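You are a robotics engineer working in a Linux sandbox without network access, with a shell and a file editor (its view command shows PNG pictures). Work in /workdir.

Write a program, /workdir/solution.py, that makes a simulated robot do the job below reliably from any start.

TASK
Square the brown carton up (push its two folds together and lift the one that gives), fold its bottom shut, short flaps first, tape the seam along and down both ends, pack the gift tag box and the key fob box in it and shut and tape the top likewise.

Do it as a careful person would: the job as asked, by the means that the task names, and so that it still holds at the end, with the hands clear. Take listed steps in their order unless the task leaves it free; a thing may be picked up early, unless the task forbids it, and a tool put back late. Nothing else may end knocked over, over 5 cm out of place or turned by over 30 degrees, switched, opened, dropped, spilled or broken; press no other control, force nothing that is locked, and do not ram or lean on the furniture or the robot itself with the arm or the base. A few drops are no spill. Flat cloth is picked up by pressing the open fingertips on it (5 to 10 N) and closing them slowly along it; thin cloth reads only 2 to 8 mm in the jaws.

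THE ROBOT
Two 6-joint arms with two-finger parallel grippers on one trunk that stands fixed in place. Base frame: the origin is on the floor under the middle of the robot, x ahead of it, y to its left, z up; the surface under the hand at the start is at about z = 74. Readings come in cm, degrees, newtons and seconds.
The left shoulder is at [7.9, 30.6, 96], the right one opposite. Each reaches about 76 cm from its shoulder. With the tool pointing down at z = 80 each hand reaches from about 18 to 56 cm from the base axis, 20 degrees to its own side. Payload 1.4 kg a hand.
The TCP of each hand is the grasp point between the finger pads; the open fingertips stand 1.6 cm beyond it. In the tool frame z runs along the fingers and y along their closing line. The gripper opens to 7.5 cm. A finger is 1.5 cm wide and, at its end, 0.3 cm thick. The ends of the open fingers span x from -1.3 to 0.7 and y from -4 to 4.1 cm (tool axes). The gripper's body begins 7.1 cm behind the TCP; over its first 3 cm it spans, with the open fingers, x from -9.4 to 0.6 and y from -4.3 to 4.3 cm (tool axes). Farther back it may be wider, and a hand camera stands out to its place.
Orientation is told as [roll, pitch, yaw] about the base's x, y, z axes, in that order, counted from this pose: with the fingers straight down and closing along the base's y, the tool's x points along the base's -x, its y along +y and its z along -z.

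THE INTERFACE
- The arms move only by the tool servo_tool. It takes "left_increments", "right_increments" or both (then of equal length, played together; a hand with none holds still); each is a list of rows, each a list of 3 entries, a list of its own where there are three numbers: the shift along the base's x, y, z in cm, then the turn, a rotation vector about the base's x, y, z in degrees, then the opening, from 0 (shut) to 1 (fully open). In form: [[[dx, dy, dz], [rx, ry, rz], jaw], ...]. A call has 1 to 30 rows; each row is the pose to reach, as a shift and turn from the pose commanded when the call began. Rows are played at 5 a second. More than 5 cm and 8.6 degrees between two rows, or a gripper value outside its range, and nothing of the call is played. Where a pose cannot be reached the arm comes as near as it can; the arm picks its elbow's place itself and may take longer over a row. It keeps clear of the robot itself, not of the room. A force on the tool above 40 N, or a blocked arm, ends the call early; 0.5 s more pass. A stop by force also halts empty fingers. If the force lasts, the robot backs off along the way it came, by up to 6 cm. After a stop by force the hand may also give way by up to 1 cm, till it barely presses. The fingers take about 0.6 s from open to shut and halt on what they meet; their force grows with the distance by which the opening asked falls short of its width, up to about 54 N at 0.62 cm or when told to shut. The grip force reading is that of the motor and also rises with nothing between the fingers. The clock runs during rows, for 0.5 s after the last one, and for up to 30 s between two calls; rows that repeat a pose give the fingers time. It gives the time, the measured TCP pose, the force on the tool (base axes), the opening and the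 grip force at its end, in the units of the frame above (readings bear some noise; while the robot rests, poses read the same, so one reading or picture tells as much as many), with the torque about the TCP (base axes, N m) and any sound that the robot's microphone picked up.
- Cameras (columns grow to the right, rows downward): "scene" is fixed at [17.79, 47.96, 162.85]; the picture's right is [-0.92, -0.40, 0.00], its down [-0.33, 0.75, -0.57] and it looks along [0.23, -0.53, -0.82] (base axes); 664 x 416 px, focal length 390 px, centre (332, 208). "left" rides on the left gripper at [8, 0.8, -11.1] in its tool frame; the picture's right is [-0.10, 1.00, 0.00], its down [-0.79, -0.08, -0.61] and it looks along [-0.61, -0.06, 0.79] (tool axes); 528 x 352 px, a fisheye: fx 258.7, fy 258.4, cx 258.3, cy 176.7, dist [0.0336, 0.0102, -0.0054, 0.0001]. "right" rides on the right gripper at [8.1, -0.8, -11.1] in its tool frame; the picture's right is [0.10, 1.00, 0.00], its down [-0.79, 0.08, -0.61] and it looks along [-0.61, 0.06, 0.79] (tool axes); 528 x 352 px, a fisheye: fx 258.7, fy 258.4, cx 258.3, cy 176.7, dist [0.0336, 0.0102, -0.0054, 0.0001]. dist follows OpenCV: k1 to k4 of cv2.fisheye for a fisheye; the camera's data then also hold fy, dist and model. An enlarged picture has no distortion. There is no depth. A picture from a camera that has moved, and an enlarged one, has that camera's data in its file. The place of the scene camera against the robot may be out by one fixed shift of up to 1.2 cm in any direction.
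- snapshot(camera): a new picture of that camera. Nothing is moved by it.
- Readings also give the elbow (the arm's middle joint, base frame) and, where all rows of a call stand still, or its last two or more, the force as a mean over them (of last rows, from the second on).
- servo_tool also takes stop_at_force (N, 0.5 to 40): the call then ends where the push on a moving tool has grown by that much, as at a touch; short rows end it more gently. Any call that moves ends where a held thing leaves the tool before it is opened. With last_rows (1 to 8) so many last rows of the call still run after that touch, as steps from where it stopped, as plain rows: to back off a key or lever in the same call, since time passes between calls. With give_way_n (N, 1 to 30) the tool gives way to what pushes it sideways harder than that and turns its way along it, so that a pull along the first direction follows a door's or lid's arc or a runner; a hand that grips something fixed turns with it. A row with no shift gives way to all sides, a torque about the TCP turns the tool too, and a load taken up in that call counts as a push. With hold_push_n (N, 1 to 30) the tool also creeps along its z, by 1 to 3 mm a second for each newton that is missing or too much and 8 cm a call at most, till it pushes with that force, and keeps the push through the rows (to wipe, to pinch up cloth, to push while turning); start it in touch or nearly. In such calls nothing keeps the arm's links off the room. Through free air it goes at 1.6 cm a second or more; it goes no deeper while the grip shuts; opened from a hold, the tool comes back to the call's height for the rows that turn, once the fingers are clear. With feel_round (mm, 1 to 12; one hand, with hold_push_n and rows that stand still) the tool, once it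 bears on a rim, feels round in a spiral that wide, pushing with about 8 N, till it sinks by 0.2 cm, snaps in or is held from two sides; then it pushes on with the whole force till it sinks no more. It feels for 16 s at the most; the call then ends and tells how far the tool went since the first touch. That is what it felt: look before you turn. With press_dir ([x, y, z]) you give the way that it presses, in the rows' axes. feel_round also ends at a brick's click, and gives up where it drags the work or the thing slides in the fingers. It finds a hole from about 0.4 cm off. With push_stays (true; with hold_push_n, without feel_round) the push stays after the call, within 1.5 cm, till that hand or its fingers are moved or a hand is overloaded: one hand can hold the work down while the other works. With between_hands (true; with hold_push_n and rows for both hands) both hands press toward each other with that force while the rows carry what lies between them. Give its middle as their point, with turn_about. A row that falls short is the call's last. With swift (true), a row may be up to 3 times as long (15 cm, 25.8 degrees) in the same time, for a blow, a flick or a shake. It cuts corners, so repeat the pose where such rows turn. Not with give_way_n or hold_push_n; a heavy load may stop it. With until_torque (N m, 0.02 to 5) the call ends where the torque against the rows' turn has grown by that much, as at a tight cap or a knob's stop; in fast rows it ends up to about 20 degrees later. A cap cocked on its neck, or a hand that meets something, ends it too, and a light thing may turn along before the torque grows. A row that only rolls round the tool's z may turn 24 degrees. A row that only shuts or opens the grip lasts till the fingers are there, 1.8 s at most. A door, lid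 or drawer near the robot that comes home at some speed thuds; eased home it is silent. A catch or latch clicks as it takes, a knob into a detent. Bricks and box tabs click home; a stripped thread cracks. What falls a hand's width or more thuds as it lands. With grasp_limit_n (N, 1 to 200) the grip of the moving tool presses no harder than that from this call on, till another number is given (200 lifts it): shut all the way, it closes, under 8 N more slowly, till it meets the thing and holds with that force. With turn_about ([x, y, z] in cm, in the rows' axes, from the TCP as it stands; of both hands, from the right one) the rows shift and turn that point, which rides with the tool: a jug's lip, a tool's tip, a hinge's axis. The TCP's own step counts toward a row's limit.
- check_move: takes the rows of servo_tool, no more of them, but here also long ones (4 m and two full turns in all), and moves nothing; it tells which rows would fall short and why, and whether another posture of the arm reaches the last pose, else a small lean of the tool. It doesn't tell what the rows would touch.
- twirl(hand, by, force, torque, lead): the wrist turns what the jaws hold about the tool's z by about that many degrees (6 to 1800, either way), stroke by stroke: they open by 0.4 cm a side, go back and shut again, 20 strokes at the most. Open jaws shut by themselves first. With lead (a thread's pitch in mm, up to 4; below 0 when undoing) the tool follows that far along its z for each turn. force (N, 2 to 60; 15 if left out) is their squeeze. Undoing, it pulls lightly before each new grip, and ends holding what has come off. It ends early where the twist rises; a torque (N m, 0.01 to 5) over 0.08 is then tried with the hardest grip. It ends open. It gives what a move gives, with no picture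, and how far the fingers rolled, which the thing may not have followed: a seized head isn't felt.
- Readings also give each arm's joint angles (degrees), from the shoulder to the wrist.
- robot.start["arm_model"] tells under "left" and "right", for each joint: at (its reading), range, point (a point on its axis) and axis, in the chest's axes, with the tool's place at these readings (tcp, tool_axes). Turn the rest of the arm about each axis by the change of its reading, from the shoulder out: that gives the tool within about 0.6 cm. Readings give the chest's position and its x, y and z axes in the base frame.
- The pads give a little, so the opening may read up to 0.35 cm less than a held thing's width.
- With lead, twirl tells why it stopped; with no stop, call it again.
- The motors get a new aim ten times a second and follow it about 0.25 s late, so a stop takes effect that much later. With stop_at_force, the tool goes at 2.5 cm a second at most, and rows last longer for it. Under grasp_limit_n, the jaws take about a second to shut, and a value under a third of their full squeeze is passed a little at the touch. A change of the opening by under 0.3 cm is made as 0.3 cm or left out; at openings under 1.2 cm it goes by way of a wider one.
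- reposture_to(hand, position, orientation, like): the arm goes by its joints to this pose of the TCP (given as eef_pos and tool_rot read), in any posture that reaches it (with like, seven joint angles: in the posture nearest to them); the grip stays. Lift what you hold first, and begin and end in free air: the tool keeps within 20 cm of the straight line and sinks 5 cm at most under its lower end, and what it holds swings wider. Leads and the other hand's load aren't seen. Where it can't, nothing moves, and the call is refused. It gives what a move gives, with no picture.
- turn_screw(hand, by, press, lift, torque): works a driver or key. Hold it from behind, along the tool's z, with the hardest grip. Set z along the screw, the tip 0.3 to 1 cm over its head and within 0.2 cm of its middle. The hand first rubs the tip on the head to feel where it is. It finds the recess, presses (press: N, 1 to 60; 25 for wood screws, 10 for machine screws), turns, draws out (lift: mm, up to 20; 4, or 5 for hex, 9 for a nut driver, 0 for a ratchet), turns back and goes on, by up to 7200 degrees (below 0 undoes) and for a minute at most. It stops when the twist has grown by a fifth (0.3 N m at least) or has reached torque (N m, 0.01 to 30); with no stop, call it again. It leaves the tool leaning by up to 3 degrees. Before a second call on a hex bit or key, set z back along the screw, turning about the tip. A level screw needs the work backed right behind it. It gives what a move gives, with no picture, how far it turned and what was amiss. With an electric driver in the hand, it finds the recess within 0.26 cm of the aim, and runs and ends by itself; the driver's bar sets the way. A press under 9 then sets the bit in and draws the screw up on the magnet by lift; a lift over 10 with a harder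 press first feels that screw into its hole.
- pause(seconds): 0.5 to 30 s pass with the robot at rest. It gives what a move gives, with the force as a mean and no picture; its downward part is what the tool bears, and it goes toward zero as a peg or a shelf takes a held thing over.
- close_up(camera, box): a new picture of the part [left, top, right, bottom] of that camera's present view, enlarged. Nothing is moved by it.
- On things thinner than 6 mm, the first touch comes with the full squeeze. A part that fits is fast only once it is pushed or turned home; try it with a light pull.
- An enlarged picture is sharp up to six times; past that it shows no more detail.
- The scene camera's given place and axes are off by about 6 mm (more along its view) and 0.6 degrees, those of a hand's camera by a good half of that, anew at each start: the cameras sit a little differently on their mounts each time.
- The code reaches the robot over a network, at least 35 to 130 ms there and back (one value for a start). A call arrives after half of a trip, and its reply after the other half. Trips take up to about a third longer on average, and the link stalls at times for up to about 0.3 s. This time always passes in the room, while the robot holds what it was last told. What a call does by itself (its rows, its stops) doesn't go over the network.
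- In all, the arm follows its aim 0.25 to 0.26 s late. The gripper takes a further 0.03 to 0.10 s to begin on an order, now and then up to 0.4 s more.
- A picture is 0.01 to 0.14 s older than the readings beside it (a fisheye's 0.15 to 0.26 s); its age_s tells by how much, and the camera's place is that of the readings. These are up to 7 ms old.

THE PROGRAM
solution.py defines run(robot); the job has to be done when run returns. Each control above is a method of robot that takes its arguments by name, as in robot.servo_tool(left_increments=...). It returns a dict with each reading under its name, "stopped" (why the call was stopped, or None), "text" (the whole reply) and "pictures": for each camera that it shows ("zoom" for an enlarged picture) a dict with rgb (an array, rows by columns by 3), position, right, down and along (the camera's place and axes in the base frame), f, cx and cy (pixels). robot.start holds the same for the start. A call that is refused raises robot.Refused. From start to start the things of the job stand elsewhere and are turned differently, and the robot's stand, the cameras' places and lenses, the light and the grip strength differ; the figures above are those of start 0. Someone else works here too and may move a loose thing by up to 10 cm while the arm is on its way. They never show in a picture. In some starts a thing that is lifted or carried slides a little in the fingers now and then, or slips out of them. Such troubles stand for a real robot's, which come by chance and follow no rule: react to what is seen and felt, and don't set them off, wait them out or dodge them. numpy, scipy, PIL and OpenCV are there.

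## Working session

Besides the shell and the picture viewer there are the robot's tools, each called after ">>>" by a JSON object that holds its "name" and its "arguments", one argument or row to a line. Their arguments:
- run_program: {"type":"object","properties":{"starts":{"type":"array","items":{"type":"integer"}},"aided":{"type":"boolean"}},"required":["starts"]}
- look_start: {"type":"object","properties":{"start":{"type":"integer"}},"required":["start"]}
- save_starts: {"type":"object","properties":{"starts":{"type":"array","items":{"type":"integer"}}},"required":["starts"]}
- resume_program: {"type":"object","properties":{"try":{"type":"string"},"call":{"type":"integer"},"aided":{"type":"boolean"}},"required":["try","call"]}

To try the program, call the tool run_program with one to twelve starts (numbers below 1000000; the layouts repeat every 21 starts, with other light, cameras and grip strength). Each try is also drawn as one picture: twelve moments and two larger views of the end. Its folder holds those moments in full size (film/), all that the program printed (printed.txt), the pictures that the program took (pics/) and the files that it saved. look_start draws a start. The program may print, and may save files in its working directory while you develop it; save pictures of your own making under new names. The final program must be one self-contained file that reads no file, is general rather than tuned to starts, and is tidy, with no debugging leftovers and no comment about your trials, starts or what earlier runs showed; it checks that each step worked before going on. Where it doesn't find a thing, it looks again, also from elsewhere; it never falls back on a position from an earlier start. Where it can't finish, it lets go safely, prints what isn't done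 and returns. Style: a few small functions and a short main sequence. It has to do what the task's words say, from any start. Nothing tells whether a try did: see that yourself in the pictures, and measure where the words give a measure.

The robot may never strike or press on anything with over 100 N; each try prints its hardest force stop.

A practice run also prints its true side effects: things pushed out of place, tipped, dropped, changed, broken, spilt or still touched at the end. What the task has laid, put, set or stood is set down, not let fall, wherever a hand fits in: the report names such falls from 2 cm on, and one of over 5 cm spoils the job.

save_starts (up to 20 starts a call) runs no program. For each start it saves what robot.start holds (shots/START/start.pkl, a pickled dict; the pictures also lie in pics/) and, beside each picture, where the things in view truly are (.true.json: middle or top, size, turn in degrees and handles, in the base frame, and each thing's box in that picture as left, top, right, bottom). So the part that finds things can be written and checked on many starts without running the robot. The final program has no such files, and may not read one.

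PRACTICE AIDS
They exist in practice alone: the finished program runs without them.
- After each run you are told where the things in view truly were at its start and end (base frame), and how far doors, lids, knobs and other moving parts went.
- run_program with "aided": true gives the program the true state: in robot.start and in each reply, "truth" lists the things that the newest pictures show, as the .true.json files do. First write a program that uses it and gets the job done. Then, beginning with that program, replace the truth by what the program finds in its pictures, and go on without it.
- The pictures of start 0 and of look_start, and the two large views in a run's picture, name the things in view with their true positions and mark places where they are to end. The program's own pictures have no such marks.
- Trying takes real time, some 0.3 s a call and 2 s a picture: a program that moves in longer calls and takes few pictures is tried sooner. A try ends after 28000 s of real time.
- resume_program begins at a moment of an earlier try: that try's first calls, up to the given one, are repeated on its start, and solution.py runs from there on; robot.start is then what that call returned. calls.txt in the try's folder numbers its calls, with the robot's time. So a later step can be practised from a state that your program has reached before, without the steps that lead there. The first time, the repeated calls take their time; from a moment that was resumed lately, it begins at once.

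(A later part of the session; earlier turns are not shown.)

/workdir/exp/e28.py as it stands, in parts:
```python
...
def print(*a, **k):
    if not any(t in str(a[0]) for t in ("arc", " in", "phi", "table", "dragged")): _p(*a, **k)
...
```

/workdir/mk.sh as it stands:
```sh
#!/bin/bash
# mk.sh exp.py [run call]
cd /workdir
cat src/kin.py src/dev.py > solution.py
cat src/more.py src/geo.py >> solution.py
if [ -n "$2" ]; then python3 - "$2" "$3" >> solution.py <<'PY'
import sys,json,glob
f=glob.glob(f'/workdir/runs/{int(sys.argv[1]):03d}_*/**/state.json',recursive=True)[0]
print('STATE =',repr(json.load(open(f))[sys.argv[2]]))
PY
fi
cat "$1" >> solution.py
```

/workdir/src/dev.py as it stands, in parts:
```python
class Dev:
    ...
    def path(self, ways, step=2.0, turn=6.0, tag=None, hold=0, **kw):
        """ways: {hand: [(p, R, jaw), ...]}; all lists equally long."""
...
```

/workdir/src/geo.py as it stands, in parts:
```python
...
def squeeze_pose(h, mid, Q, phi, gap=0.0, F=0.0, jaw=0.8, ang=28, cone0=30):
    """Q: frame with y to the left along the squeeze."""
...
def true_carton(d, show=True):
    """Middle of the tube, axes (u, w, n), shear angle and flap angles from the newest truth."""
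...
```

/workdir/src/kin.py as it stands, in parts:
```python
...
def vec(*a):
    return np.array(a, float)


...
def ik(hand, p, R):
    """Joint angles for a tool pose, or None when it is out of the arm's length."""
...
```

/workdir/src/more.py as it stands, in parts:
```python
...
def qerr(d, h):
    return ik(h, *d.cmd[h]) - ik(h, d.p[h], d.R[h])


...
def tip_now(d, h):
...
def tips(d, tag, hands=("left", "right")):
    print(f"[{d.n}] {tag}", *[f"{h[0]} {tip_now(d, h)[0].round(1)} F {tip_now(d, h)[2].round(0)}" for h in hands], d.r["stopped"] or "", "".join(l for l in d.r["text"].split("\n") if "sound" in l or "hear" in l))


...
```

>>> {"name": "resume_program", "arguments": {
  "try": "runs/043_start13",
  "call": 36,
  "aided": true
}}

```text
start 13: the program ran to its end; ended at 171 s after 45 calls; force stops 0; side effects: carton right is still touched; carton left is still touched; picture: runs/051_start13/film.png
truly, at the start (base frame, cm): brown carton middle [45.3, -11.9, 74.2], turned -90.0 degrees; gift tag box middle [62.5, 8.4, 77.7], turned -69.0 degrees; brown carton inside top [40.9, -11.9, 81.8], turned -90.0 degrees; key fob box middle [48.1, 21.5, 77.0], turned -135.0 degrees; brown carton back bottom flap middle [36.4, -26.9, 75.1], turned to 0.0 degrees (shut 90.0, open 0.0); brown carton back wall middle [45.3, -26.9, 75.1], turned to 178.0 degrees (shut 90.0, open 0.0); brown carton back top flap middle [54.2, -27.0, 75.1], turned to 0.0 degrees (shut 90.0, open 0.0); blue tape gun middle [59.5, -46.9, 76.9], turned -22.0 degrees
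truly, at the end (base frame, cm): brown carton middle [44.6, -2.7, 76.0], turned -89.0 degrees; gift tag box middle [64.8, 18.5, 77.7], turned -91.0 degrees; key fob box middle [62.5, 29.4, 77.0], turned -91.0 degrees; brown carton left wall middle [44.6, 8.4, 83.6], turned to 88.9 degrees (shut 90.0, open 0.0); brown carton right wall middle [44.9, -14.0, 83.7], turned to 88.9 degrees (shut 90.0, open 0.0); brown carton right bottom flap middle [36.4, -14.0, 83.8], turned to 1.4 degrees (shut 90.0, open 0.0); brown carton left bottom flap middle [36.1, 8.2, 83.8], turned to 1.5 degrees (shut 90.0, open 0.0); brown carton left top flap middle [53.1, 8.4, 83.5], turned to 1.2 degrees (shut 90.0, open 0.0); brown carton right top flap middle [53.4, -13.8, 83.5], turned to -0.0 degrees (shut 90.0, open 0.0); brown carton back wall middle [44.9, -2.9, 91.3], turned to 91.1 degrees (shut 90.0, open 0.0); brown carton back bottom flap middle [36.0, -3.0, 91.4], turned to 1.6 degrees (shut 90.0, open 0.0); brown carton front bottom flap middle [35.7, -2.8, 76.2], turned to 0.2 degrees (shut 90.0, open 0.0); brown carton back top flap middle [53.8, -2.8, 91.2], turned to -0.4 degrees (shut 90.0, open 0.0); brown carton front top flap middle [53.5, -2.5, 75.9], turned to 1.0 degrees (shut 90.0, open 0.0); blue tape gun middle [59.5, -46.9, 76.9], turned -22.0 degrees; leaflet middle [86.3, -10.6, 87.3], turned -100.0 degrees
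truly, parts that move: brown carton back bottom flap turns from 90 (shut) to 0 (open) degrees: 0 at the start, 0 to 2.4 on the way, 1.6 at the end; brown carton back wall turns from 90 (shut) to 0 (open) degrees: 178 at the start, 90.5 to 178 on the way, 91.1 at the end; brown carton back top flap turns from 90 (shut) to 0 (open) degrees: 0 at the start, -0.4 to 0 on the way, -0.4 at the end; brown carton left wall turns from 90 (shut) to 0 (open) degrees: 89.1 at the start, 54.2 to 89.5 on the way, 88.9 at the end; brown carton right wall turns from 90 (shut) to 0 (open) degrees: 89.1 at the start, 54.2 to 89.5 on the way, 88.9 at the end; brown carton right bottom flap turns from 90 (shut) to 0 (open) degrees: -0 at the start, -0 to 6.6 on the way, 1.4 at the end; brown carton left top flap turns from 90 (shut) to 0 (open) degrees: 1.3 at the start, 1.2 to 1.3 on the way, 1.2 at the end; brown carton left bottom flap turns from 90 (shut) to 0 (open) degrees: 0 at the start, 0 to 10.3 on the way, 1.5 at the end
[41] 42 24 0.8 l [42.1  8.4 83.9] F [-1.  7.  0.] r [ 42.3 -14.1  84.1] F [-0. -7. -0.]  
   [41] carton [42.4 -2.8 83.9] u [ 0.03 -1.    0.02] w [ 1.    0.03 -0.02] th 87.0 {} res 0.07 12
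     5.94 6.01 [-14.  28. 147. -59.  55.  73.]
[46] 50 24 0.8 l [41.2  7.1 84.4] F [ 0.  1. -1.] r [ 41.5 -12.7  84.7] F [ 1. -1. -1.]  
   [46] carton [42.3 -2.7 85.4] u [ 0.14 -0.93  0.35] w [ 0.99  0.15 -0.  ] th 55.8 {} res 0.07 12
     5.96 6.03 [-15.  25. 144. -47.  58.  72.]
[51] 60 24 0.8 l [41.4  7.2 85.2] F [-1.  4.  1.] r [ 41.3 -12.8  84.6] F [-1. -3.  0.]  
   [51] carton [43.5 -2.4 84.9] u [ 0.11 -0.95  0.3 ] w [ 0.99  0.11 -0.  ] th 57.3 {} res 0.08 12
     5.94 6.01 [-14.  22. 138. -32.  60.  69.]
[56] 80 24 0.8 l [41.5  7.1 85.1] F [-0.  2.  0.] r [ 41.5 -12.8  84.3] F [-0. -2. -1.]  
   [56] carton [43.9 -2.1 83.7] u [ 0.03 -0.97  0.22] w [ 1.    0.03 -0.  ] th 54.2 {} res 0.07 12
     5.94 6.01 [-13.  25. 124.  -3.  64.  67.]
[61] 80 24 0.3 l [41.8  7.3 85.1] F [-0.  3.  1.] r [ 41.4 -12.8  84.5] F [ 0. -2. -1.]  
   [61] carton [43.9 -2.1 83.7] u [ 0.03 -0.98  0.21] w [1.   0.03 0.  ] th 56.2 {} res 0.06 12
     2.24 2.2 [-13.  25. 123.  -3.  64.  67.]
[66] 80 40 0.8 l [42.6  8.3 84.6] F [0. 7. 1.] r [ 42.1 -13.8  84.2] F [-0. -6.  0.]  
   [66] carton [44.5 -2.4 82.8] u [ 0.02 -1.    0.1 ] w [1.   0.02 0.  ] th 75.0 {'RBF': 2.8} res 0.06 12
     5.94 6.03 [-18.  20. 120.   9.  44.  66.]
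[71] 80 60 0.8 l [42.3  9.9 83.7] F [ 0.  8. -1.] r [ 41.9 -15.1  83.5] F [ 0. -7. -2.]  
   [71] carton [44.5 -1.7 82.8] u [ 0.   -1.   -0.03] w [ 1.    0.   -0.01] th 84.7 {'RBF': 6.6, 'LBF': 10.1} res 0.06 12
     5.96 6.03 [-25.  20. 112.  25.  21.  64.]
[76] 80 10 0.8 l [41.8  8.4 83.7] F [-0.  7. -0.] r [ 42.2 -14.   84.2] F [-0. -7.  1.]  
   [76] carton [44.5 -2.6 83.5] u [ 0.01 -1.    0.02] w [ 1.    0.01 -0.02] th 79.3 {} res 0.06 12
     5.94 6.03 [ -8.  33. 128. -23.  75.  57.]
[81] 33 24 0.8 l [42.1  8.4 83.9] F [-1.  8. -0.] r [ 42.2 -14.   84.2] F [-1. -8.  0.]  
   [81] carton [44.7 -2.8 83.7] u [ 0.01 -1.    0.  ] w [ 1.    0.01 -0.02] th 88.9 {} res 0.06 12
     5.94 6.01 [-15.  33. 151. -73.  53.  76.]
```

```bash
cd /workdir; cat $(ls -d runs/* | tail -1)/printed.txt | cut -c1-170
```

```text
[41] 42 24 0.8 l [42.1  8.4 83.9] F [-1.  7.  0.] r [ 42.3 -14.1  84.1] F [-0. -7. -0.]  
   [41] carton [42.4 -2.8 83.9] u [ 0.03 -1.    0.02] w [ 1.    0.03 -0.02] th 87.0 {} res 0.07 12
     5.94 6.01 [-14.  28. 147. -59.  55.  73.]
[46] 50 24 0.8 l [41.2  7.1 84.4] F [ 0.  1. -1.] r [ 41.5 -12.7  84.7] F [ 1. -1. -1.]  
   [46] carton [42.3 -2.7 85.4] u [ 0.14 -0.93  0.35] w [ 0.99  0.15 -0.  ] th 55.8 {} res 0.07 12
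     5.96 6.03 [-15.  25. 144. -47.  58.  72.]
[51] 60 24 0.8 l [41.4  7.2 85.2] F [-1.  4.  1.] r [ 41.3 -12.8  84.6] F [-1. -3.  0.]  
   [51] carton [43.5 -2.4 84.9] u [ 0.11 -0.95  0.3 ] w [ 0.99  0.11 -0.  ] th 57.3 {} res 0.08 12
     5.94 6.01 [-14.  22. 138. -32.  60.  69.]
[56] 80 24 0.8 l [41.5  7.1 85.1] F [-0.  2.  0.] r [ 41.5 -12.8  84.3] F [-0. -2. -1.]  
   [56] carton [43.9 -2.1 83.7] u [ 0.03 -0.97  0.22] w [ 1.    0.03 -0.  ] th 54.2 {} res 0.07 12
     5.94 6.01 [-13.  25. 124.  -3.  64.  67.]
[61] 80 24 0.3 l [41.8  7.3 85.1] F [-0.  3.  1.] r [ 41.4 -12.8  84.5] F [ 0. -2. -1.]  
   [61] carton [43.9 -2.1 83.7] u [ 0.03 -0.98  0.21] w [1.   0.03 0.  ] th 56.2 {} res 0.06 12
     2.24 2.2 [-13.  25. 123.  -3.  64.  67.]
[66] 80 40 0.8 l [42.6  8.3 84.6] F [0. 7. 1.] r [ 42.1 -13.8  84.2] F [-0. -6.  0.]  
   [66] carton [44.5 -2.4 82.8] u [ 0.02 -1.    0.1 ] w [1.   0.02 0.  ] th 75.0 {'RBF': 2.8} res 0.06 12
     5.94 6.03 [-18.  20. 120.   9.  44.  66.]
[71] 80 60 0.8 l [42.3  9.9 83.7] F [ 0.  8. -1.] r [ 41.9 -15.1  83.5] F [ 0. -7. -2.]  
   [71] carton [44.5 -1.7 82.8] u [ 0.   -1.   -0.03] w [ 1.    0.   -0.01] th 84.7 {'RBF': 6.6, 'LBF': 10.1} res 0.06 12
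     5.96 6.03 [-25.  20. 112.  25.  21.  64.]
[76] 80 10 0.8 l [41.8  8.4 83.7] F [-0.  7. -0.] r [ 42.2 -14.   84.2] F [-0. -7.  1.]  
   [76] carton [44.5 -2.6 83.5] u [ 0.01 -1.    0.02] w [ 1.    0.01 -0.02] th 79.3 {} res 0.06 12
     5.94 6.03 [ -8.  33. 128. -23.  75.  57.]
[81] 33 24 0.8 l [42.1  8.4 83.9] F [-1.  8. -0.] r [ 42.2 -14.   84.2] F [-1. -8.  0.]  
   [81] carton [44.7 -2.8 83.7] u [ 0.01 -1.    0.  ] w [ 1.    0.01 -0.02] th 88.9 {} res 0.06 12
     5.94 6.01 [-15.  33. 151. -73.  53.  76.]
```

```bash
cd /workdir; cat > exp/e33.py <<'E'
SID = 13
def run(robot):
    d = Dev(robot)
    c = vec(43.3,-2.8,81.85)
    def both(p, phi, cone, ang=24, **k): return {h: [squeeze_pose(h, p, np.eye(3), phi, cone0=cone, ang=ang, **k)] for h in ("left", "right")}
    d.path(both(c, 0, 33, F=8), step=0.7)
    d.path(both(c, 0, 33, gap=.6), step=0.7)
    CONE, ANG, F = 22, 24, 10
    d.path(both(c, 0, CONE, ANG, gap=.6), step=0.7)
    d.path(both(c, 0, CONE, ANG, F=F), step=0.7); true_carton(d)
    d.path(both(c + Z*7, 0, CONE, ANG, F=F), step=0.7); tips(d, "up"); true_carton(d)
    for phi in range(4, 91, 2):
        d.path(both(c + Z*7, phi, CONE, ANG, F=F), step=0.7, turn=4); tips(d, f"phi {phi}"); print("    q", ik("left", d.p["left"], d.R["left"]).round(), qerr(d, "left"), qerr(d, "right"))
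        cc = true_carton(d)
        if abs(cc[2] - 90) > 10 or cc[0][2] < 85: return
E
./mk.sh exp/e33.py 43 36
```

```text
(no output)
```

>>> {"name": "resume_program", "arguments": {
  "try": "runs/043_start13",
  "call": 36,
  "aided": true
}}

```text
start 13: the program crashed; ended at 96 s after 2 calls; force stops 0; side effects: carton right is still touched; picture: runs/052_start13/film.png
truly, at the start (base frame, cm): brown carton middle [45.3, -11.9, 74.2], turned -90.0 degrees; gift tag box middle [62.5, 8.4, 77.7], turned -69.0 degrees; brown carton inside top [40.9, -11.9, 81.8], turned -90.0 degrees; key fob box middle [48.1, 21.5, 77.0], turned -135.0 degrees; brown carton back bottom flap middle [36.4, -26.9, 75.1], turned to 0.0 degrees (shut 90.0, open 0.0); brown carton back wall middle [45.3, -26.9, 75.1], turned to 178.0 degrees (shut 90.0, open 0.0); brown carton back top flap middle [54.2, -27.0, 75.1], turned to 0.0 degrees (shut 90.0, open 0.0); blue tape gun middle [59.5, -46.9, 76.9], turned -22.0 degrees
truly, at the end (base frame, cm): brown carton middle [43.5, -2.7, 74.2], turned -89.0 degrees; gift tag box middle [64.8, 18.5, 77.7], turned -91.0 degrees; key fob box middle [62.5, 29.4, 77.0], turned -91.0 degrees; brown carton right wall middle [43.8, -14.3, 81.9], turned to 86.9 degrees (shut 90.0, open 0.0); brown carton left wall middle [43.3, 8.1, 81.9], turned to 86.9 degrees (shut 90.0, open 0.0); brown carton right bottom flap middle [35.3, -14.5, 81.8], turned to -0.0 degrees (shut 90.0, open 0.0); brown carton left top flap middle [51.8, 8.2, 81.9], turned to 1.3 degrees (shut 90.0, open 0.0); brown carton left bottom flap middle [34.8, 7.9, 81.9], turned to 0.0 degrees (shut 90.0, open 0.0); brown carton right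 top flap middle [52.3, -14.1, 81.8], turned to -0.0 degrees (shut 90.0, open 0.0); brown carton back wall middle [43.6, -3.5, 89.5], turned to 93.1 degrees (shut 90.0, open 0.0); brown carton back bottom flap middle [34.7, -3.7, 89.5], turned to 0.0 degrees (shut 90.0, open 0.0); brown carton back top flap middle [52.4, -3.3, 89.6], turned to -0.4 degrees (shut 90.0, open 0.0); brown carton front top flap middle [52.4, -2.5, 74.2], turned to 0.4 degrees (shut 90.0, open 0.0); brown carton front bottom flap middle [34.7, -2.9, 74.2], turned to 0.2 degrees (shut 90.0, open 0.0); blue tape gun middle [59.5, -46.9, 76.9], turned -22.0 degrees; leaflet middle [86.3, -10.6, 87.3], turned -100.0 degrees
truly, parts that move: brown carton back bottom flap turns from 90 (shut) to 0 (open) degrees: 0 at the start, 0 to 0 on the way, 0 at the end; brown carton back wall turns from 90 (shut) to 0 (open) degrees: 178 at the start, 90.9 to 178 on the way, 93.1 at the end; brown carton back top flap turns from 90 (shut) to 0 (open) degrees: 0 at the start, -0.4 to 0 on the way, -0.4 at the end; brown carton left wall turns from 90 (shut) to 0 (open) degrees: 89.1 at the start, 86.9 to 89.1 on the way, 86.9 at the end; brown carton right wall turns from 90 (shut) to 0 (open) degrees: 89.1 at the start, 86.9 to 89.1 on the way, 86.9 at the end; brown carton right bottom flap turns from 90 (shut) to 0 (open) degrees: -0 at the start, -0 to -0 on the way, -0 at the end; brown carton left top flap turns from 90 (shut) to 0 (open) degrees: 1.3 at the start, 1.3 to 1.3 on the way, 1.3 at the end; brown carton left bottom flap turns from 90 (shut) to 0 (open) degrees: 0 at the start, 0 to 0 on the way, 0 at the end
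Traceback (most recent call last):
  File "solution.py", line 573, in run
    d.path(both(c, 0, CONE, ANG, gap=.6), step=0.7)
           ~~~~^^^^^^^^^^^^^^^^^^^^^^^^^
  File "solution.py", line 569, in both
    def both(p, phi, cone, ang=24, **k): return {h: [squeeze_pose(h, p, np.eye(3), phi, cone0=cone, ang=ang, **k)] for h in ("left", "right")}
                                                     ~~~~~~~~~~~~^^^^^^^^^^^^^^^^^^^^^^^^^^^^^^^^^^^^^^^^^^^^^^^^
  File "solution.py", line 478, in squeeze_pose
    return (*loaded(h, tip - R @ vec(-0.6, 0, 1.6), R, [(tip, y * F)]), jaw)
             ~~~~~~^^^^^^^^^^^^^^^^^^^^^^^^^^^^^^^^^^^^^^^^^^^^^^^^^^^
  File "solution.py", line 340, in loaded
    assert np.all(qc > LIMITS[:, 0]) and np.all(qc < LIMITS[:, 1]), ("limit", qc)
           ^^^^^^^^^^^^^^^^^^^^^^^^^^^^^^^^^^^^^^^^^^^^^^^^^^^^^^^
AssertionError: ('limit', array([-13.32,  48.45, 147.84, -93.54,  52.33,  81.01]))
```

```bash
cd /workdir; cat $(ls -d runs/* | tail -1)/printed.txt | cut -c1-170 | head -40
```

```text
Traceback (most recent call last):
  File "solution.py", line 573, in run
    d.path(both(c, 0, CONE, ANG, gap=.6), step=0.7)
           ~~~~^^^^^^^^^^^^^^^^^^^^^^^^^
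  File "solution.py", line 569, in both
    def both(p, phi, cone, ang=24, **k): return {h: [squeeze_pose(h, p, np.eye(3), phi, cone0=cone, ang=ang, **k)] for h in ("left", "right")}
                                                     ~~~~~~~~~~~~^^^^^^^^^^^^^^^^^^^^^^^^^^^^^^^^^^^^^^^^^^^^^^^^
  File "solution.py", line 478, in squeeze_pose
    return (*loaded(h, tip - R @ vec(-0.6, 0, 1.6), R, [(tip, y * F)]), jaw)
             ~~~~~~^^^^^^^^^^^^^^^^^^^^^^^^^^^^^^^^^^^^^^^^^^^^^^^^^^^
  File "solution.py", line 340, in loaded
    assert np.all(qc > LIMITS[:, 0]) and np.all(qc < LIMITS[:, 1]), ("limit", qc)
           ^^^^^^^^^^^^^^^^^^^^^^^^^^^^^^^^^^^^^^^^^^^^^^^^^^^^^^^
AssertionError: ('limit', array([-13.32,  48.45, 147.84, -93.54,  52.33,  81.01]))
```

```bash
cd /workdir; sed -i 's/CONE, ANG, F = 22, 24, 10/CONE, ANG, F = 40, 24, 12/; s/range(4, 91, 2)/range(2, 91, 2)/' exp/e33.py; ./mk.sh exp/e33.py 43 36
```

```text
(no output)
```

>>> {"name": "resume_program", "arguments": {
  "try": "runs/043_start13",
  "call": 36,
  "aided": true
}}

```text
start 13: the program ran to its end; ended at 104 s after 8 calls; force stops 0; side effects: carton right is still touched; carton left is still touched; picture: runs/053_start13/film.png
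truly, at the start (base frame, cm): brown carton middle [45.3, -11.9, 74.2], turned -90.0 degrees; gift tag box middle [62.5, 8.4, 77.7], turned -69.0 degrees; brown carton inside top [40.9, -11.9, 81.8], turned -90.0 degrees; key fob box middle [48.1, 21.5, 77.0], turned -135.0 degrees; brown carton back bottom flap middle [36.4, -26.9, 75.1], turned to 0.0 degrees (shut 90.0, open 0.0); brown carton back wall middle [45.3, -26.9, 75.1], turned to 178.0 degrees (shut 90.0, open 0.0); brown carton back top flap middle [54.2, -27.0, 75.1], turned to 0.0 degrees (shut 90.0, open 0.0); blue tape gun middle [59.5, -46.9, 76.9], turned -22.0 degrees
truly, at the end (base frame, cm): brown carton middle [41.6, -1.8, 78.6], turned -84.0 degrees; gift tag box middle [64.8, 18.5, 77.7], turned -91.0 degrees; key fob box middle [62.5, 29.4, 77.0], turned -91.0 degrees; brown carton right wall middle [43.6, -13.2, 89.5], turned to 65.7 degrees (shut 90.0, open 0.0); brown carton left wall middle [41.2, 8.0, 83.0], turned to 65.7 degrees (shut 90.0, open 0.0); brown carton right bottom flap middle [35.2, -13.9, 90.3], turned to -0.0 degrees (shut 90.0, open 0.0); brown carton right top flap middle [52.0, -12.5, 88.6], turned to -0.0 degrees (shut 90.0, open 0.0); brown carton left top flap middle [49.6, 8.6, 82.2], turned to 1.3 degrees (shut 90.0, open 0.0); brown carton left bottom flap middle [32.8, 7.3, 83.8], turned to 0.0 degrees (shut 90.0, open 0.0); brown carton back wall middle [43.2, -3.4, 93.8], turned to 114.3 degrees (shut 90.0, open 0.0); brown carton back bottom flap middle [34.4, -4.1, 94.7], turned to 0.0 degrees (shut 90.0, open 0.0); brown carton back top flap middle [52.0, -2.7, 93.0], turned to -0.4 degrees (shut 90.0, open 0.0); brown carton front top flap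 middle [50.4, -1.1, 77.8], turned to 1.0 degrees (shut 90.0, open 0.0); brown carton front bottom flap middle [32.8, -2.6, 79.5], turned to 0.2 degrees (shut 90.0, open 0.0); blue tape gun middle [59.5, -46.9, 76.9], turned -22.0 degrees; leaflet middle [86.3, -10.6, 87.3], turned -100.0 degrees
truly, parts that move: brown carton back bottom flap turns from 90 (shut) to 0 (open) degrees: 0 at the start, 0 to 0 on the way, 0 at the end; brown carton back wall turns from 90 (shut) to 0 (open) degrees: 178 at the start, 90.9 to 178 on the way, 114.3 at the end; brown carton back top flap turns from 90 (shut) to 0 (open) degrees: 0 at the start, -0.4 to 0 on the way, -0.4 at the end; brown carton left wall turns from 90 (shut) to 0 (open) degrees: 89.1 at the start, 65.7 to 89.1 on the way, 65.7 at the end; brown carton right wall turns from 90 (shut) to 0 (open) degrees: 89.1 at the start, 65.7 to 89.1 on the way, 65.7 at the end; brown carton right bottom flap turns from 90 (shut) to 0 (open) degrees: -0 at the start, -0 to -0 on the way, -0 at the end; brown carton left top flap turns from 90 (shut) to 0 (open) degrees: 1.3 at the start, 1.3 to 1.3 on the way, 1.3 at the end; brown carton left bottom flap turns from 90 (shut) to 0 (open) degrees: 0 at the start, 0 to 0 on the way, 0 at the end
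   [40] carton [43.5 -2.9 81.9] u [ 0.04 -1.    0.01] w [ 1.    0.04 -0.  ] th 86.9 {} res 0.06 12
[41] up l [42.8  8.3 88. ] F [-0. 10. -1.] r [ 43.3 -14.   88.6] F [  0. -11.   0.]  
   [41] carton [43.3 -2.8 88.2] u [ 0.05 -1.    0.05] w [ 1.    0.05 -0.03] th 84.0 {} res 0.07 12
[42] phi 2 l [42.8  8.3 88. ] F [-0. 10. -1.] r [ 43.3 -14.   88.7] F [ -0. -11.   0.]  
    q [-14.  17. 145. -44.  55.  74.] [-2.82 -0.86 -0.73 -2.37  6.19  0.18] [ 3.   -0.24 -0.26  0.6  -6.69 -1.01]
   [42] carton [43.2 -2.8 88.3] u [ 0.05 -1.    0.05] w [ 1.    0.04 -0.07] th 83.6 {} res 0.06 12
[43] phi 4 l [42.7  8.3 87.9] F [ 0. 10. -1.] r [ 43.3 -14.   88.9] F [ -1. -12.   1.]  
    q [-14.  17. 144. -41.  55.  73.] [-2.7  -0.95 -0.92 -1.96  6.34  0.51] [ 3.09 -0.1  -0.05  0.39 -6.32 -0.78]
   [43] carton [43.2 -2.9 88.4] u [ 0.05 -1.    0.07] w [ 0.99  0.05 -0.11] th 82.8 {} res 0.08 12
[44] phi 6 l [42.   7.5 87.9] F [ 1.  6. -3.] r [ 43.1 -13.4  89.3] F [ -0. -10.   1.]  
    q [-15.  16. 143. -37.  56.  73.] [-1.82 -0.89 -0.76 -2.89  5.24  0.27] [ 2.66 -0.17  0.05  0.61 -4.91 -0.35]
   [44] carton [42.5 -2.6 86.2] u [ 0.1  -0.95  0.3 ] w [ 0.99  0.07 -0.1 ] th 66.7 {} res 0.06 12
```

```bash
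cd /workdir; cat $(ls -d runs/* | tail -1)/printed.txt | cut -c1-170 | head -12
```

```text
   [40] carton [43.5 -2.9 81.9] u [ 0.04 -1.    0.01] w [ 1.    0.04 -0.  ] th 86.9 {} res 0.06 12
[41] up l [42.8  8.3 88. ] F [-0. 10. -1.] r [ 43.3 -14.   88.6] F [  0. -11.   0.]  
   [41] carton [43.3 -2.8 88.2] u [ 0.05 -1.    0.05] w [ 1.    0.05 -0.03] th 84.0 {} res 0.07 12
[42] phi 2 l [42.8  8.3 88. ] F [-0. 10. -1.] r [ 43.3 -14.   88.7] F [ -0. -11.   0.]  
    q [-14.  17. 145. -44.  55.  74.] [-2.82 -0.86 -0.73 -2.37  6.19  0.18] [ 3.   -0.24 -0.26  0.6  -6.69 -1.01]
   [42] carton [43.2 -2.8 88.3] u [ 0.05 -1.    0.05] w [ 1.    0.04 -0.07] th 83.6 {} res 0.06 12
[43] phi 4 l [42.7  8.3 87.9] F [ 0. 10. -1.] r [ 43.3 -14.   88.9] F [ -1. -12.   1.]  
    q [-14.  17. 144. -41.  55.  73.] [-2.7  -0.95 -0.92 -1.96  6.34  0.51] [ 3.09 -0.1  -0.05  0.39 -6.32 -0.78]
   [43] carton [43.2 -2.9 88.4] u [ 0.05 -1.    0.07] w [ 0.99  0.05 -0.11] th 82.8 {} res 0.08 12
[44] phi 6 l [42.   7.5 87.9] F [ 1.  6. -3.] r [ 43.1 -13.4  89.3] F [ -0. -10.   1.]  
    q [-15.  16. 143. -37.  56.  73.] [-1.82 -0.89 -0.76 -2.89  5.24  0.27] [ 2.66 -0.17  0.05  0.61 -4.91 -0.35]
   [44] carton [42.5 -2.6 86.2] u [ 0.1  -0.95  0.3 ] w [ 0.99  0.07 -0.1 ] th 66.7 {} res 0.06 12
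```

```bash
cd /workdir; cat > exp/e34.py <<'E'
SID = 13
def run(robot):
    d = Dev(robot)
    c0 = vec(42.3,-2.8,81.85); c = c0
    def both(p, t, **k): return {"left": [squeeze_pose("left", p, np.eye(3), 0, cone0=33, ang=24, **k)], "right": [squeeze_pose("right", p, np.eye(3), 0, cone0=t[0], ang=t[1], jaw=t[2], **k)]}
    prev = (33, 24, .8)
    for t in ((33,24,.1),(40,24,.1),(50,24,.1),(70,24,.1),(90,24,.1),(120,24,.1),(120,10,.1),(90,10,.1),(60,10,.1),(60,16,.1),(60,34,.1),(36,34,.1),(90,24,.8),(90,10,.8)):
        d.path(both(c, prev, F=8), step=0.7)
        d.path(both(c, prev, gap=.4), step=0.7)
        c = true_carton(d, False)[0]; c[2] = 81.85
        try: ws = [both(c, t, gap=.4), both(c, t, F=8), both(c+Z*2, t, F=8)]
        except AssertionError as e: print(t, e); continue
        d.path(ws[0], step=0.7); d.path(ws[1], step=0.7); d.path(ws[2], step=.7, hold=3)
        cc, A, th, fl = true_carton(d, False)
        print(t, "c", cc.round(1), "right side rise", (cc + A[:,0]*11)[2].round(1) - 81.85, "left", (cc - A[:,0]*11)[2].round(1) - 81.85, "th", th, fl["RBF"] if "RBF" in fl else "", tip_now(d, "right")[2].round(), "zz", d.R["right"][2].round(2))
        prev = t
E
./mk.sh exp/e34.py 43 36
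```

```text
(no output)
```

>>> {"name": "resume_program", "arguments": {
  "try": "runs/043_start13",
  "call": 36,
  "aided": true
}}

```text
start 13: the program crashed; ended at 140 s after 32 calls; force stops 0; side effects: carton right is still touched; carton left is still touched; picture: runs/054_start13/film.png
truly, at the start (base frame, cm): brown carton middle [45.3, -11.9, 74.2], turned -90.0 degrees; gift tag box middle [62.5, 8.4, 77.7], turned -69.0 degrees; brown carton inside top [40.9, -11.9, 81.8], turned -90.0 degrees; key fob box middle [48.1, 21.5, 77.0], turned -135.0 degrees; brown carton back bottom flap middle [36.4, -26.9, 75.1], turned to 0.0 degrees (shut 90.0, open 0.0); brown carton back wall middle [45.3, -26.9, 75.1], turned to 178.0 degrees (shut 90.0, open 0.0); brown carton back top flap middle [54.2, -27.0, 75.1], turned to 0.0 degrees (shut 90.0, open 0.0); blue tape gun middle [59.5, -46.9, 76.9], turned -22.0 degrees
truly, at the end (base frame, cm): brown carton middle [38.0, -2.2, 74.4], turned -87.0 degrees; gift tag box middle [64.8, 18.5, 77.7], turned -91.0 degrees; key fob box middle [62.5, 29.4, 77.0], turned -91.0 degrees; brown carton right wall middle [38.8, -16.3, 81.6], turned to 65.7 degrees (shut 90.0, open 0.0); brown carton left wall middle [37.6, 6.0, 81.3], turned to 65.7 degrees (shut 90.0, open 0.0); brown carton left top flap middle [46.1, 6.4, 81.3], turned to 1.2 degrees (shut 90.0, open 0.0); brown carton right top flap middle [47.2, -15.9, 81.5], turned to -0.0 degrees (shut 90.0, open 0.0); brown carton right bottom flap middle [30.3, -16.7, 81.6], turned to 1.2 degrees (shut 90.0, open 0.0); brown carton left bottom flap middle [29.1, 5.5, 81.3], turned to 0.0 degrees (shut 90.0, open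 0.0); brown carton back wall middle [38.3, -8.1, 88.5], turned to 114.3 degrees (shut 90.0, open 0.0); brown carton back top flap middle [47.2, -7.7, 88.5], turned to -0.4 degrees (shut 90.0, open 0.0); brown carton front top flap middle [46.9, -1.7, 74.4], turned to 1.0 degrees (shut 90.0, open 0.0); brown carton back bottom flap middle [29.5, -8.6, 88.5], turned to 0.0 degrees (shut 90.0, open 0.0); brown carton front bottom flap middle [29.1, -2.7, 74.4], turned to 0.2 degrees (shut 90.0, open 0.0); blue tape gun middle [59.5, -46.9, 76.9], turned -22.0 degrees
truly, parts that move: brown carton back bottom flap turns from 90 (shut) to 0 (open) degrees: 0 at the start, 0 to 0 on the way, 0 at the end; brown carton back wall turns from 90 (shut) to 0 (open) degrees: 178 at the start, 90.5 to 178 on the way, 114.3 at the end; brown carton back top flap turns from 90 (shut) to 0 (open) degrees: 0 at the start, -0.4 to 0 on the way, -0.4 at the end; brown carton left wall turns from 90 (shut) to 0 (open) degrees: 89.1 at the start, 51.2 to 89.5 on the way, 65.7 at the end; brown carton right wall turns from 90 (shut) to 0 (open) degrees: 89.1 at the start, 51.2 to 89.5 on the way, 65.7 at the end; brown carton right bottom flap turns from 90 (shut) to 0 (open) degrees: -0 at the start, -0 to 2.7 on the way, 1.2 at the end; brown carton left top flap turns from 90 (shut) to 0 (open) degrees: 1.3 at the start, 1.2 to 1.3 on the way, 1.2 at the end; brown carton left bottom flap turns from 90 (shut) to 0 (open) degrees: 0 at the start, 0 to 0 on the way, 0 at the end
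(33, 24, 0.1) c [42.3 -2.9 83.4] right side rise 1.75 left 1.4500000000000028 th 87.1 -0.0 [ 0. -8.  1.] zz [-0.48 -0.85 -0.22]
(40, 24, 0.1) c [42.5 -3.4 83.4] right side rise 1.75 left 1.4500000000000028 th 87.0 -0.0 [ 0. -8.  0.] zz [-0.57 -0.77 -0.27]
(50, 24, 0.1) c [42.1 -4.1 85.1] right side rise 6.75 left -0.25 th 54.7 0.4 [-0. -4.  0.] zz [-0.7  -0.65 -0.29]
(70, 24, 0.1) c [41.7 -4.4 85.5] right side rise 7.650000000000006 left -0.3499999999999943 th 52.4 1.4 [ 1. -0. -1.] zz [-0.87 -0.36 -0.35]
(90, 24, 0.1) c [40.1 -5.  85.4] right side rise 7.450000000000003 left -0.3499999999999943 th 52.6 1.2 [-0. -2. -1.] zz [-0.93 -0.01 -0.37]
(120, 24, 0.1) c [38.5 -5.4 85.4] right side rise 7.3500000000000085 left -0.25 th 53.5 1.2 [ 0. -1. -1.] zz [-0.82  0.48 -0.32]
(120, 10, 0.1) ('limit', array([-21.23,  41.61, 156.91, -91.71,  45.7 ,  72.66]))
Traceback (most recent call last):
  File "solution.py", line 572, in run
    d.path(both(c, prev, F=8), step=0.7)
           ~~~~^^^^^^^^^^^^^^
  File "solution.py", line 569, in both
    def both(p, t, **k): return {"left": [squeeze_pose("left", p, np.eye(3), 0, cone0=33, ang=24, **k)], "right": [squeeze_pose("right", p, np.eye(3), 0, cone0=t[0], ang=t[1], jaw=t[2], **k)]}
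                                          ~~~~~~~~~~~~^^^^^^^^^^^^^^^^^^^^^^^^^^^^^^^^^^^^^^^^^^^^^^^^
  File "solution.py", line 478, in squeeze_pose
    return (*loaded(h, tip - R @ vec(-0.6, 0, 1.6), R, [(tip, y * F)]), jaw)
             ~~~~~~^^^^^^^^^^^^^^^^^^^^^^^^^^^^^^^^^^^^^^^^^^^^^^^^^^^
  File "solution.py", line 340, in loaded
    assert np.all(qc > LIMITS[:, 0]) and np.all(qc < LIMITS[:, 1]), ("limit", qc)
           ^^^^^^^^^^^^^^^^^^^^^^^^^^^^^^^^^^^^^^^^^^^^^^^^^^^^^^^
AssertionError: ('limit', array([-23.94,  41.42, 155.92, -93.16,  49.66,  72.23]))
```

```bash
cd /workdir; cat exp/e29.py; cut -c1-150 runs/048_start13/printed.txt | tail -42
```

```text
SID = 13
def run(robot):
    d = Dev(robot)
    d.snap()
    q = vec(42.7, -20, 75.1); R = aim(60, 15)
    d.path({"right": [tip_cmd("right", q + Z * 5, R, jaw=0), tip_cmd("right", q + Z * 1, R), tip_cmd("right", q, R, -Z * 20)]}); tips(d, "pin", ["right"])
    h = "left"
    for name, R, jaw in (("shut", aim(0, 22), 0), ("open", aim(0, 22), .8)):
        OFF[h] = vec(-.7, 0, 1.6)
        for p, e, n in ((vec(37, 3.3, 74.5), X, 9),):
            d.path({h: [tip_cmd(h, p + Z * 5, R, jaw=jaw)]}, hold=2)
            d.path({h: [tip_cmd(h, p + Z * .5, R), tip_cmd(h, p, R, -Z * 6)]}, step=0.7); tips(d, name, [h])
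            for k in range(1, n):
                d.path({h: [tip_cmd(h, p + e * k * 1.5, R, -Z * 6)]}, step=0.5); tips(d, f"  {(p + e * k * 1.5)[:2]}", [h])
            d.path({h: [tip_cmd(h, tip_now(d, h)[0] + Z * 4, R)]})
    print(body(d))
[18] pin r [ 41.2 -20.5  74.8] F [-0. -0. 20.]  
[20] shut l [37.   3.2 75.5] F [-2.  1. 12.]  
[21]   [38.5  3.3] l [37.2  3.3 75.4] F [-4.  1. 14.]  
[22]   [40.   3.3] l [37.5  3.3 75.3] F [-6.  1. 15.]  
[23]   [41.5  3.3] l [38.8  3.4 75.3] F [-6.  1. 15.]  
[24]   [43.   3.3] l [39.9  3.5 75.3] F [-6.  1. 15.]  
[25]   [44.5  3.3] l [41.1  3.4 75.3] F [-6.  0. 15.]  
[26]   [46.   3.3] l [42.2  3.3 75.2] F [-7.  0. 14.]  
[27]   [47.5  3.3] l [43.3  3.1 75.1] F [-7.  0. 14.]  
[28]   [49.   3.3] l [44.7  2.9 75.1] F [-7. -0. 13.]  
[31] open l [36.9  3.2 75.4] F [-2.  1. 11.]  
[32]   [38.5  3.3] l [37.2  3.4 75.3] F [-4.  1. 13.]  
[33]   [40.   3.3] l [37.3  3.4 75.2] F [-6.  0. 14.]  
[34]   [41.5  3.3] l [37.4  3.4 75.2] F [-7. -0. 15.]  
[35]   [43.   3.3] l [37.6  3.4 75.1] F [-9. -0. 17.]  
[36]   [44.5  3.3] l [37.7  3.4 75. ] F [-10.  -1.  17.]  
[37]   [46.   3.3] l [38.5  3.5 74.9] F [-10.  -1.  17.]  
[38]   [47.5  3.3] l [40.3  3.4 74.9] F [-10.  -1.  16.]  
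[39]   [49.   3.3] l [41.7  3.3 74.9] F [-10.  -1.  16.]  
{'centre': [51.1, -5.4, 74.6], 'yaw': -125.0, 'tilt': 2}
```

```bash
cd /workdir; cat > exp/e34.py <<'E'
SID = 13
def run(robot):
    d = Dev(robot)
    c0 = vec(43.3,-2.8,81.85); c = c0
    def both(p, t, **k): return {"left": [squeeze_pose("left", p, np.eye(3), 0, cone0=33, ang=24, **k)], "right": [squeeze_pose("right", p, np.eye(3), 0, cone0=t[0], ang=t[1], jaw=t[2], **k)]}
    base = (33, 24, .8)
    for t in ((60,10,.1),(90,10,.1),(60,16,.1),(36,34,.1),(40,30,.1),(90,16,.1),(50,20,.1),(90,10,.8),(120,14,.8),(70,34,.1)):
        d.path(both(c0, base, F=8), step=0.7)
        d.path(both(c0, base, gap=.3), step=0.7)
        try: ws = [both(c0, t, gap=.3), both(c0, t, F=8), both(c0+Z*1.5, t, F=8)]
        except AssertionError as e: print(t, e); continue
        d.path(ws[0], step=0.7); d.path(ws[1], step=0.7); d.path(ws[2], step=.7, hold=3)
        cc, A, th, fl = true_carton(d, False)
        print(t, "c", cc.round(1), "right side rise", round((cc + A[:,0]*11)[2] - 81.85, 1), "left", round((cc - A[:,0]*11)[2] - 81.85, 1), "th", th, fl["RBF"] if "RBF" in fl else "", tip_now(d, "right")[2].round(), "zz", d.R["right"][2].round(2))
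        d.path(both(c0, t, F=8), step=0.7)
        d.path(both(c0, t, gap=.3 if th > 75 else 1.5), step=0.7)
        d.path(both(c0, base, gap=.3 if th > 75 else 1.5), step=0.7)
E
./mk.sh exp/e34.py 43 36
```

```text
(no output)
```

>>> {"name": "resume_program", "arguments": {
  "try": "runs/043_start13",
  "call": 36,
  "aided": true
}}

```text
start 13: the program ran to its end; ended at 230 s after 80 calls; force stops 0; side effects: none; picture: runs/055_start13/film.png
truly, at the start (base frame, cm): brown carton middle [45.3, -11.9, 74.2], turned -90.0 degrees; gift tag box middle [62.5, 8.4, 77.7], turned -69.0 degrees; brown carton inside top [40.9, -11.9, 81.8], turned -90.0 degrees; key fob box middle [48.1, 21.5, 77.0], turned -135.0 degrees; brown carton back bottom flap middle [36.4, -26.9, 75.1], turned to 0.0 degrees (shut 90.0, open 0.0); brown carton back wall middle [45.3, -26.9, 75.1], turned to 178.0 degrees (shut 90.0, open 0.0); brown carton back top flap middle [54.2, -27.0, 75.1], turned to 0.0 degrees (shut 90.0, open 0.0); blue tape gun middle [59.5, -46.9, 76.9], turned -22.0 degrees
truly, at the end (base frame, cm): brown carton middle [40.9, -1.2, 74.2], turned -88.0 degrees; gift tag box middle [64.8, 18.5, 77.7], turned -91.0 degrees; key fob box middle [62.5, 29.4, 77.0], turned -91.0 degrees; brown carton right wall middle [41.4, -14.2, 81.6], turned to 75.6 degrees (shut 90.0, open 0.0); brown carton left wall middle [40.5, 8.1, 81.7], turned to 75.6 degrees (shut 90.0, open 0.0); brown carton left top flap middle [49.0, 8.4, 81.7], turned to 1.1 degrees (shut 90.0, open 0.0); brown carton right top flap middle [49.9, -13.8, 81.6], turned to -0.0 degrees (shut 90.0, open 0.0); brown carton right bottom flap middle [32.9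, -14.5, 81.6], turned to 1.1 degrees (shut 90.0, open 0.0); brown carton left bottom flap middle [32.0, 7.8, 81.7], turned to 0.0 degrees (shut 90.0, open 0.0); brown carton back wall middle [41.0, -4.9, 89.1], turned to 104.4 degrees (shut 90.0, open 0.0); brown carton front top flap middle [49.8, -0.8, 74.2], turned to 0.8 degrees (shut 90.0, open 0.0); brown carton back top flap middle [49.9, -4.5, 89.1], turned to -0.3 degrees (shut 90.0, open 0.0); brown carton back bottom flap middle [32.2, -5.2, 89.1], turned to -0.0 degrees (shut 90.0, open 0.0); brown carton front bottom flap middle [32.0, -1.5, 74.2], turned to 0.2 degrees (shut 90.0, open 0.0); blue tape gun middle [59.5, -46.9, 76.9], turned -22.0 degrees; leaflet middle [86.3, -10.6, 87.3], turned -100.0 degrees
truly, parts that move: brown carton back bottom flap turns from 90 (shut) to 0 (open) degrees: 0 at the start, 0 to 0 on the way, -0 at the end; brown carton back wall turns from 90 (shut) to 0 (open) degrees: 178 at the start, 89.8 to 178 on the way, 104.4 at the end; brown carton back top flap turns from 90 (shut) to 0 (open) degrees: 0 at the start, -0.4 to 0 on the way, -0.3 at the end; brown carton left wall turns from 90 (shut) to 0 (open) degrees: 89.1 at the start, 52.4 to 90.2 on the way, 75.6 at the end; brown carton right wall turns from 90 (shut) to 0 (open) degrees: 89.1 at the start, 52.3 to 90.2 on the way, 75.6 at the end; brown carton right bottom flap turns from 90 (shut) to 0 (open) degrees: -0 at the start, -0 to 3.7 on the way, 1.1 at the end; brown carton left top flap turns from 90 (shut) to 0 (open) degrees: 1.3 at the start, 1.1 to 1.3 on the way, 1.1 at the end; brown carton left bottom flap turns from 90 (shut) to 0 (open) degrees: 0 at the start, 0 to 0 on the way, 0 at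 the end
(60, 10, 0.1) c [43.4 -2.8 82.9] right side rise 1.2 left 0.9 th 86.8 -0.0 [ 1. -6. -0.] zz [-0.85 -0.51 -0.16]
(90, 10, 0.1) c [43.3 -2.8 82.8] right side rise 0.8 left 1.1 th 88.8 -0.0 [ 0. -6. -1.] zz [-0.98 -0.01 -0.19]
(60, 16, 0.1) c [42.6 -2.8 82.9] right side rise 1.2 left 0.9 th 88.0 -0.0 [ 1. -6. -0.] zz [-0.82 -0.51 -0.25]
(36, 34, 0.1) c [42.3 -3.1 86.9] right side rise 10.1 left 0.0 th 55.6 1.4 [-1. -3.  0.] zz [-0.49 -0.82 -0.3 ]
(40, 30, 0.1) c [42.2 -3.2 86.4] right side rise 9.3 left -0.2 th 53.8 1.4 [-0. -2.  0.] zz [-0.56 -0.78 -0.29]
(90, 16, 0.1) c [42.4 -2.8 82.9] right side rise 1.2 left 1.0 th 86.5 1.4 [ 1. -6. -0.] zz [-0.96 -0.01 -0.28]
(50, 20, 0.1) c [41.6 -2.9 83. ] right side rise 1.3 left 1.0 th 87.7 1.2 [-1. -7. -0.] zz [-0.71 -0.65 -0.27]
(90, 10, 0.8) c [41.5 -2.9 82.8] right side rise 0.9 left 1.0 th 88.9 1.2 [-0. -7. -0.] zz [-0.98 -0.01 -0.19]
(120, 14, 0.8) c [41.5 -2.9 83.1] right side rise 1.3 left 1.2 th 89.1 1.2 [-0. -7. -0.] zz [-0.84  0.5  -0.22]
(70, 34, 0.1) c [40.6 -3.3 86.9] right side rise 10.0 left -0.0 th 56.5 1.2 [ 1. -1. -1.] zz [-0.8  -0.36 -0.48]
```

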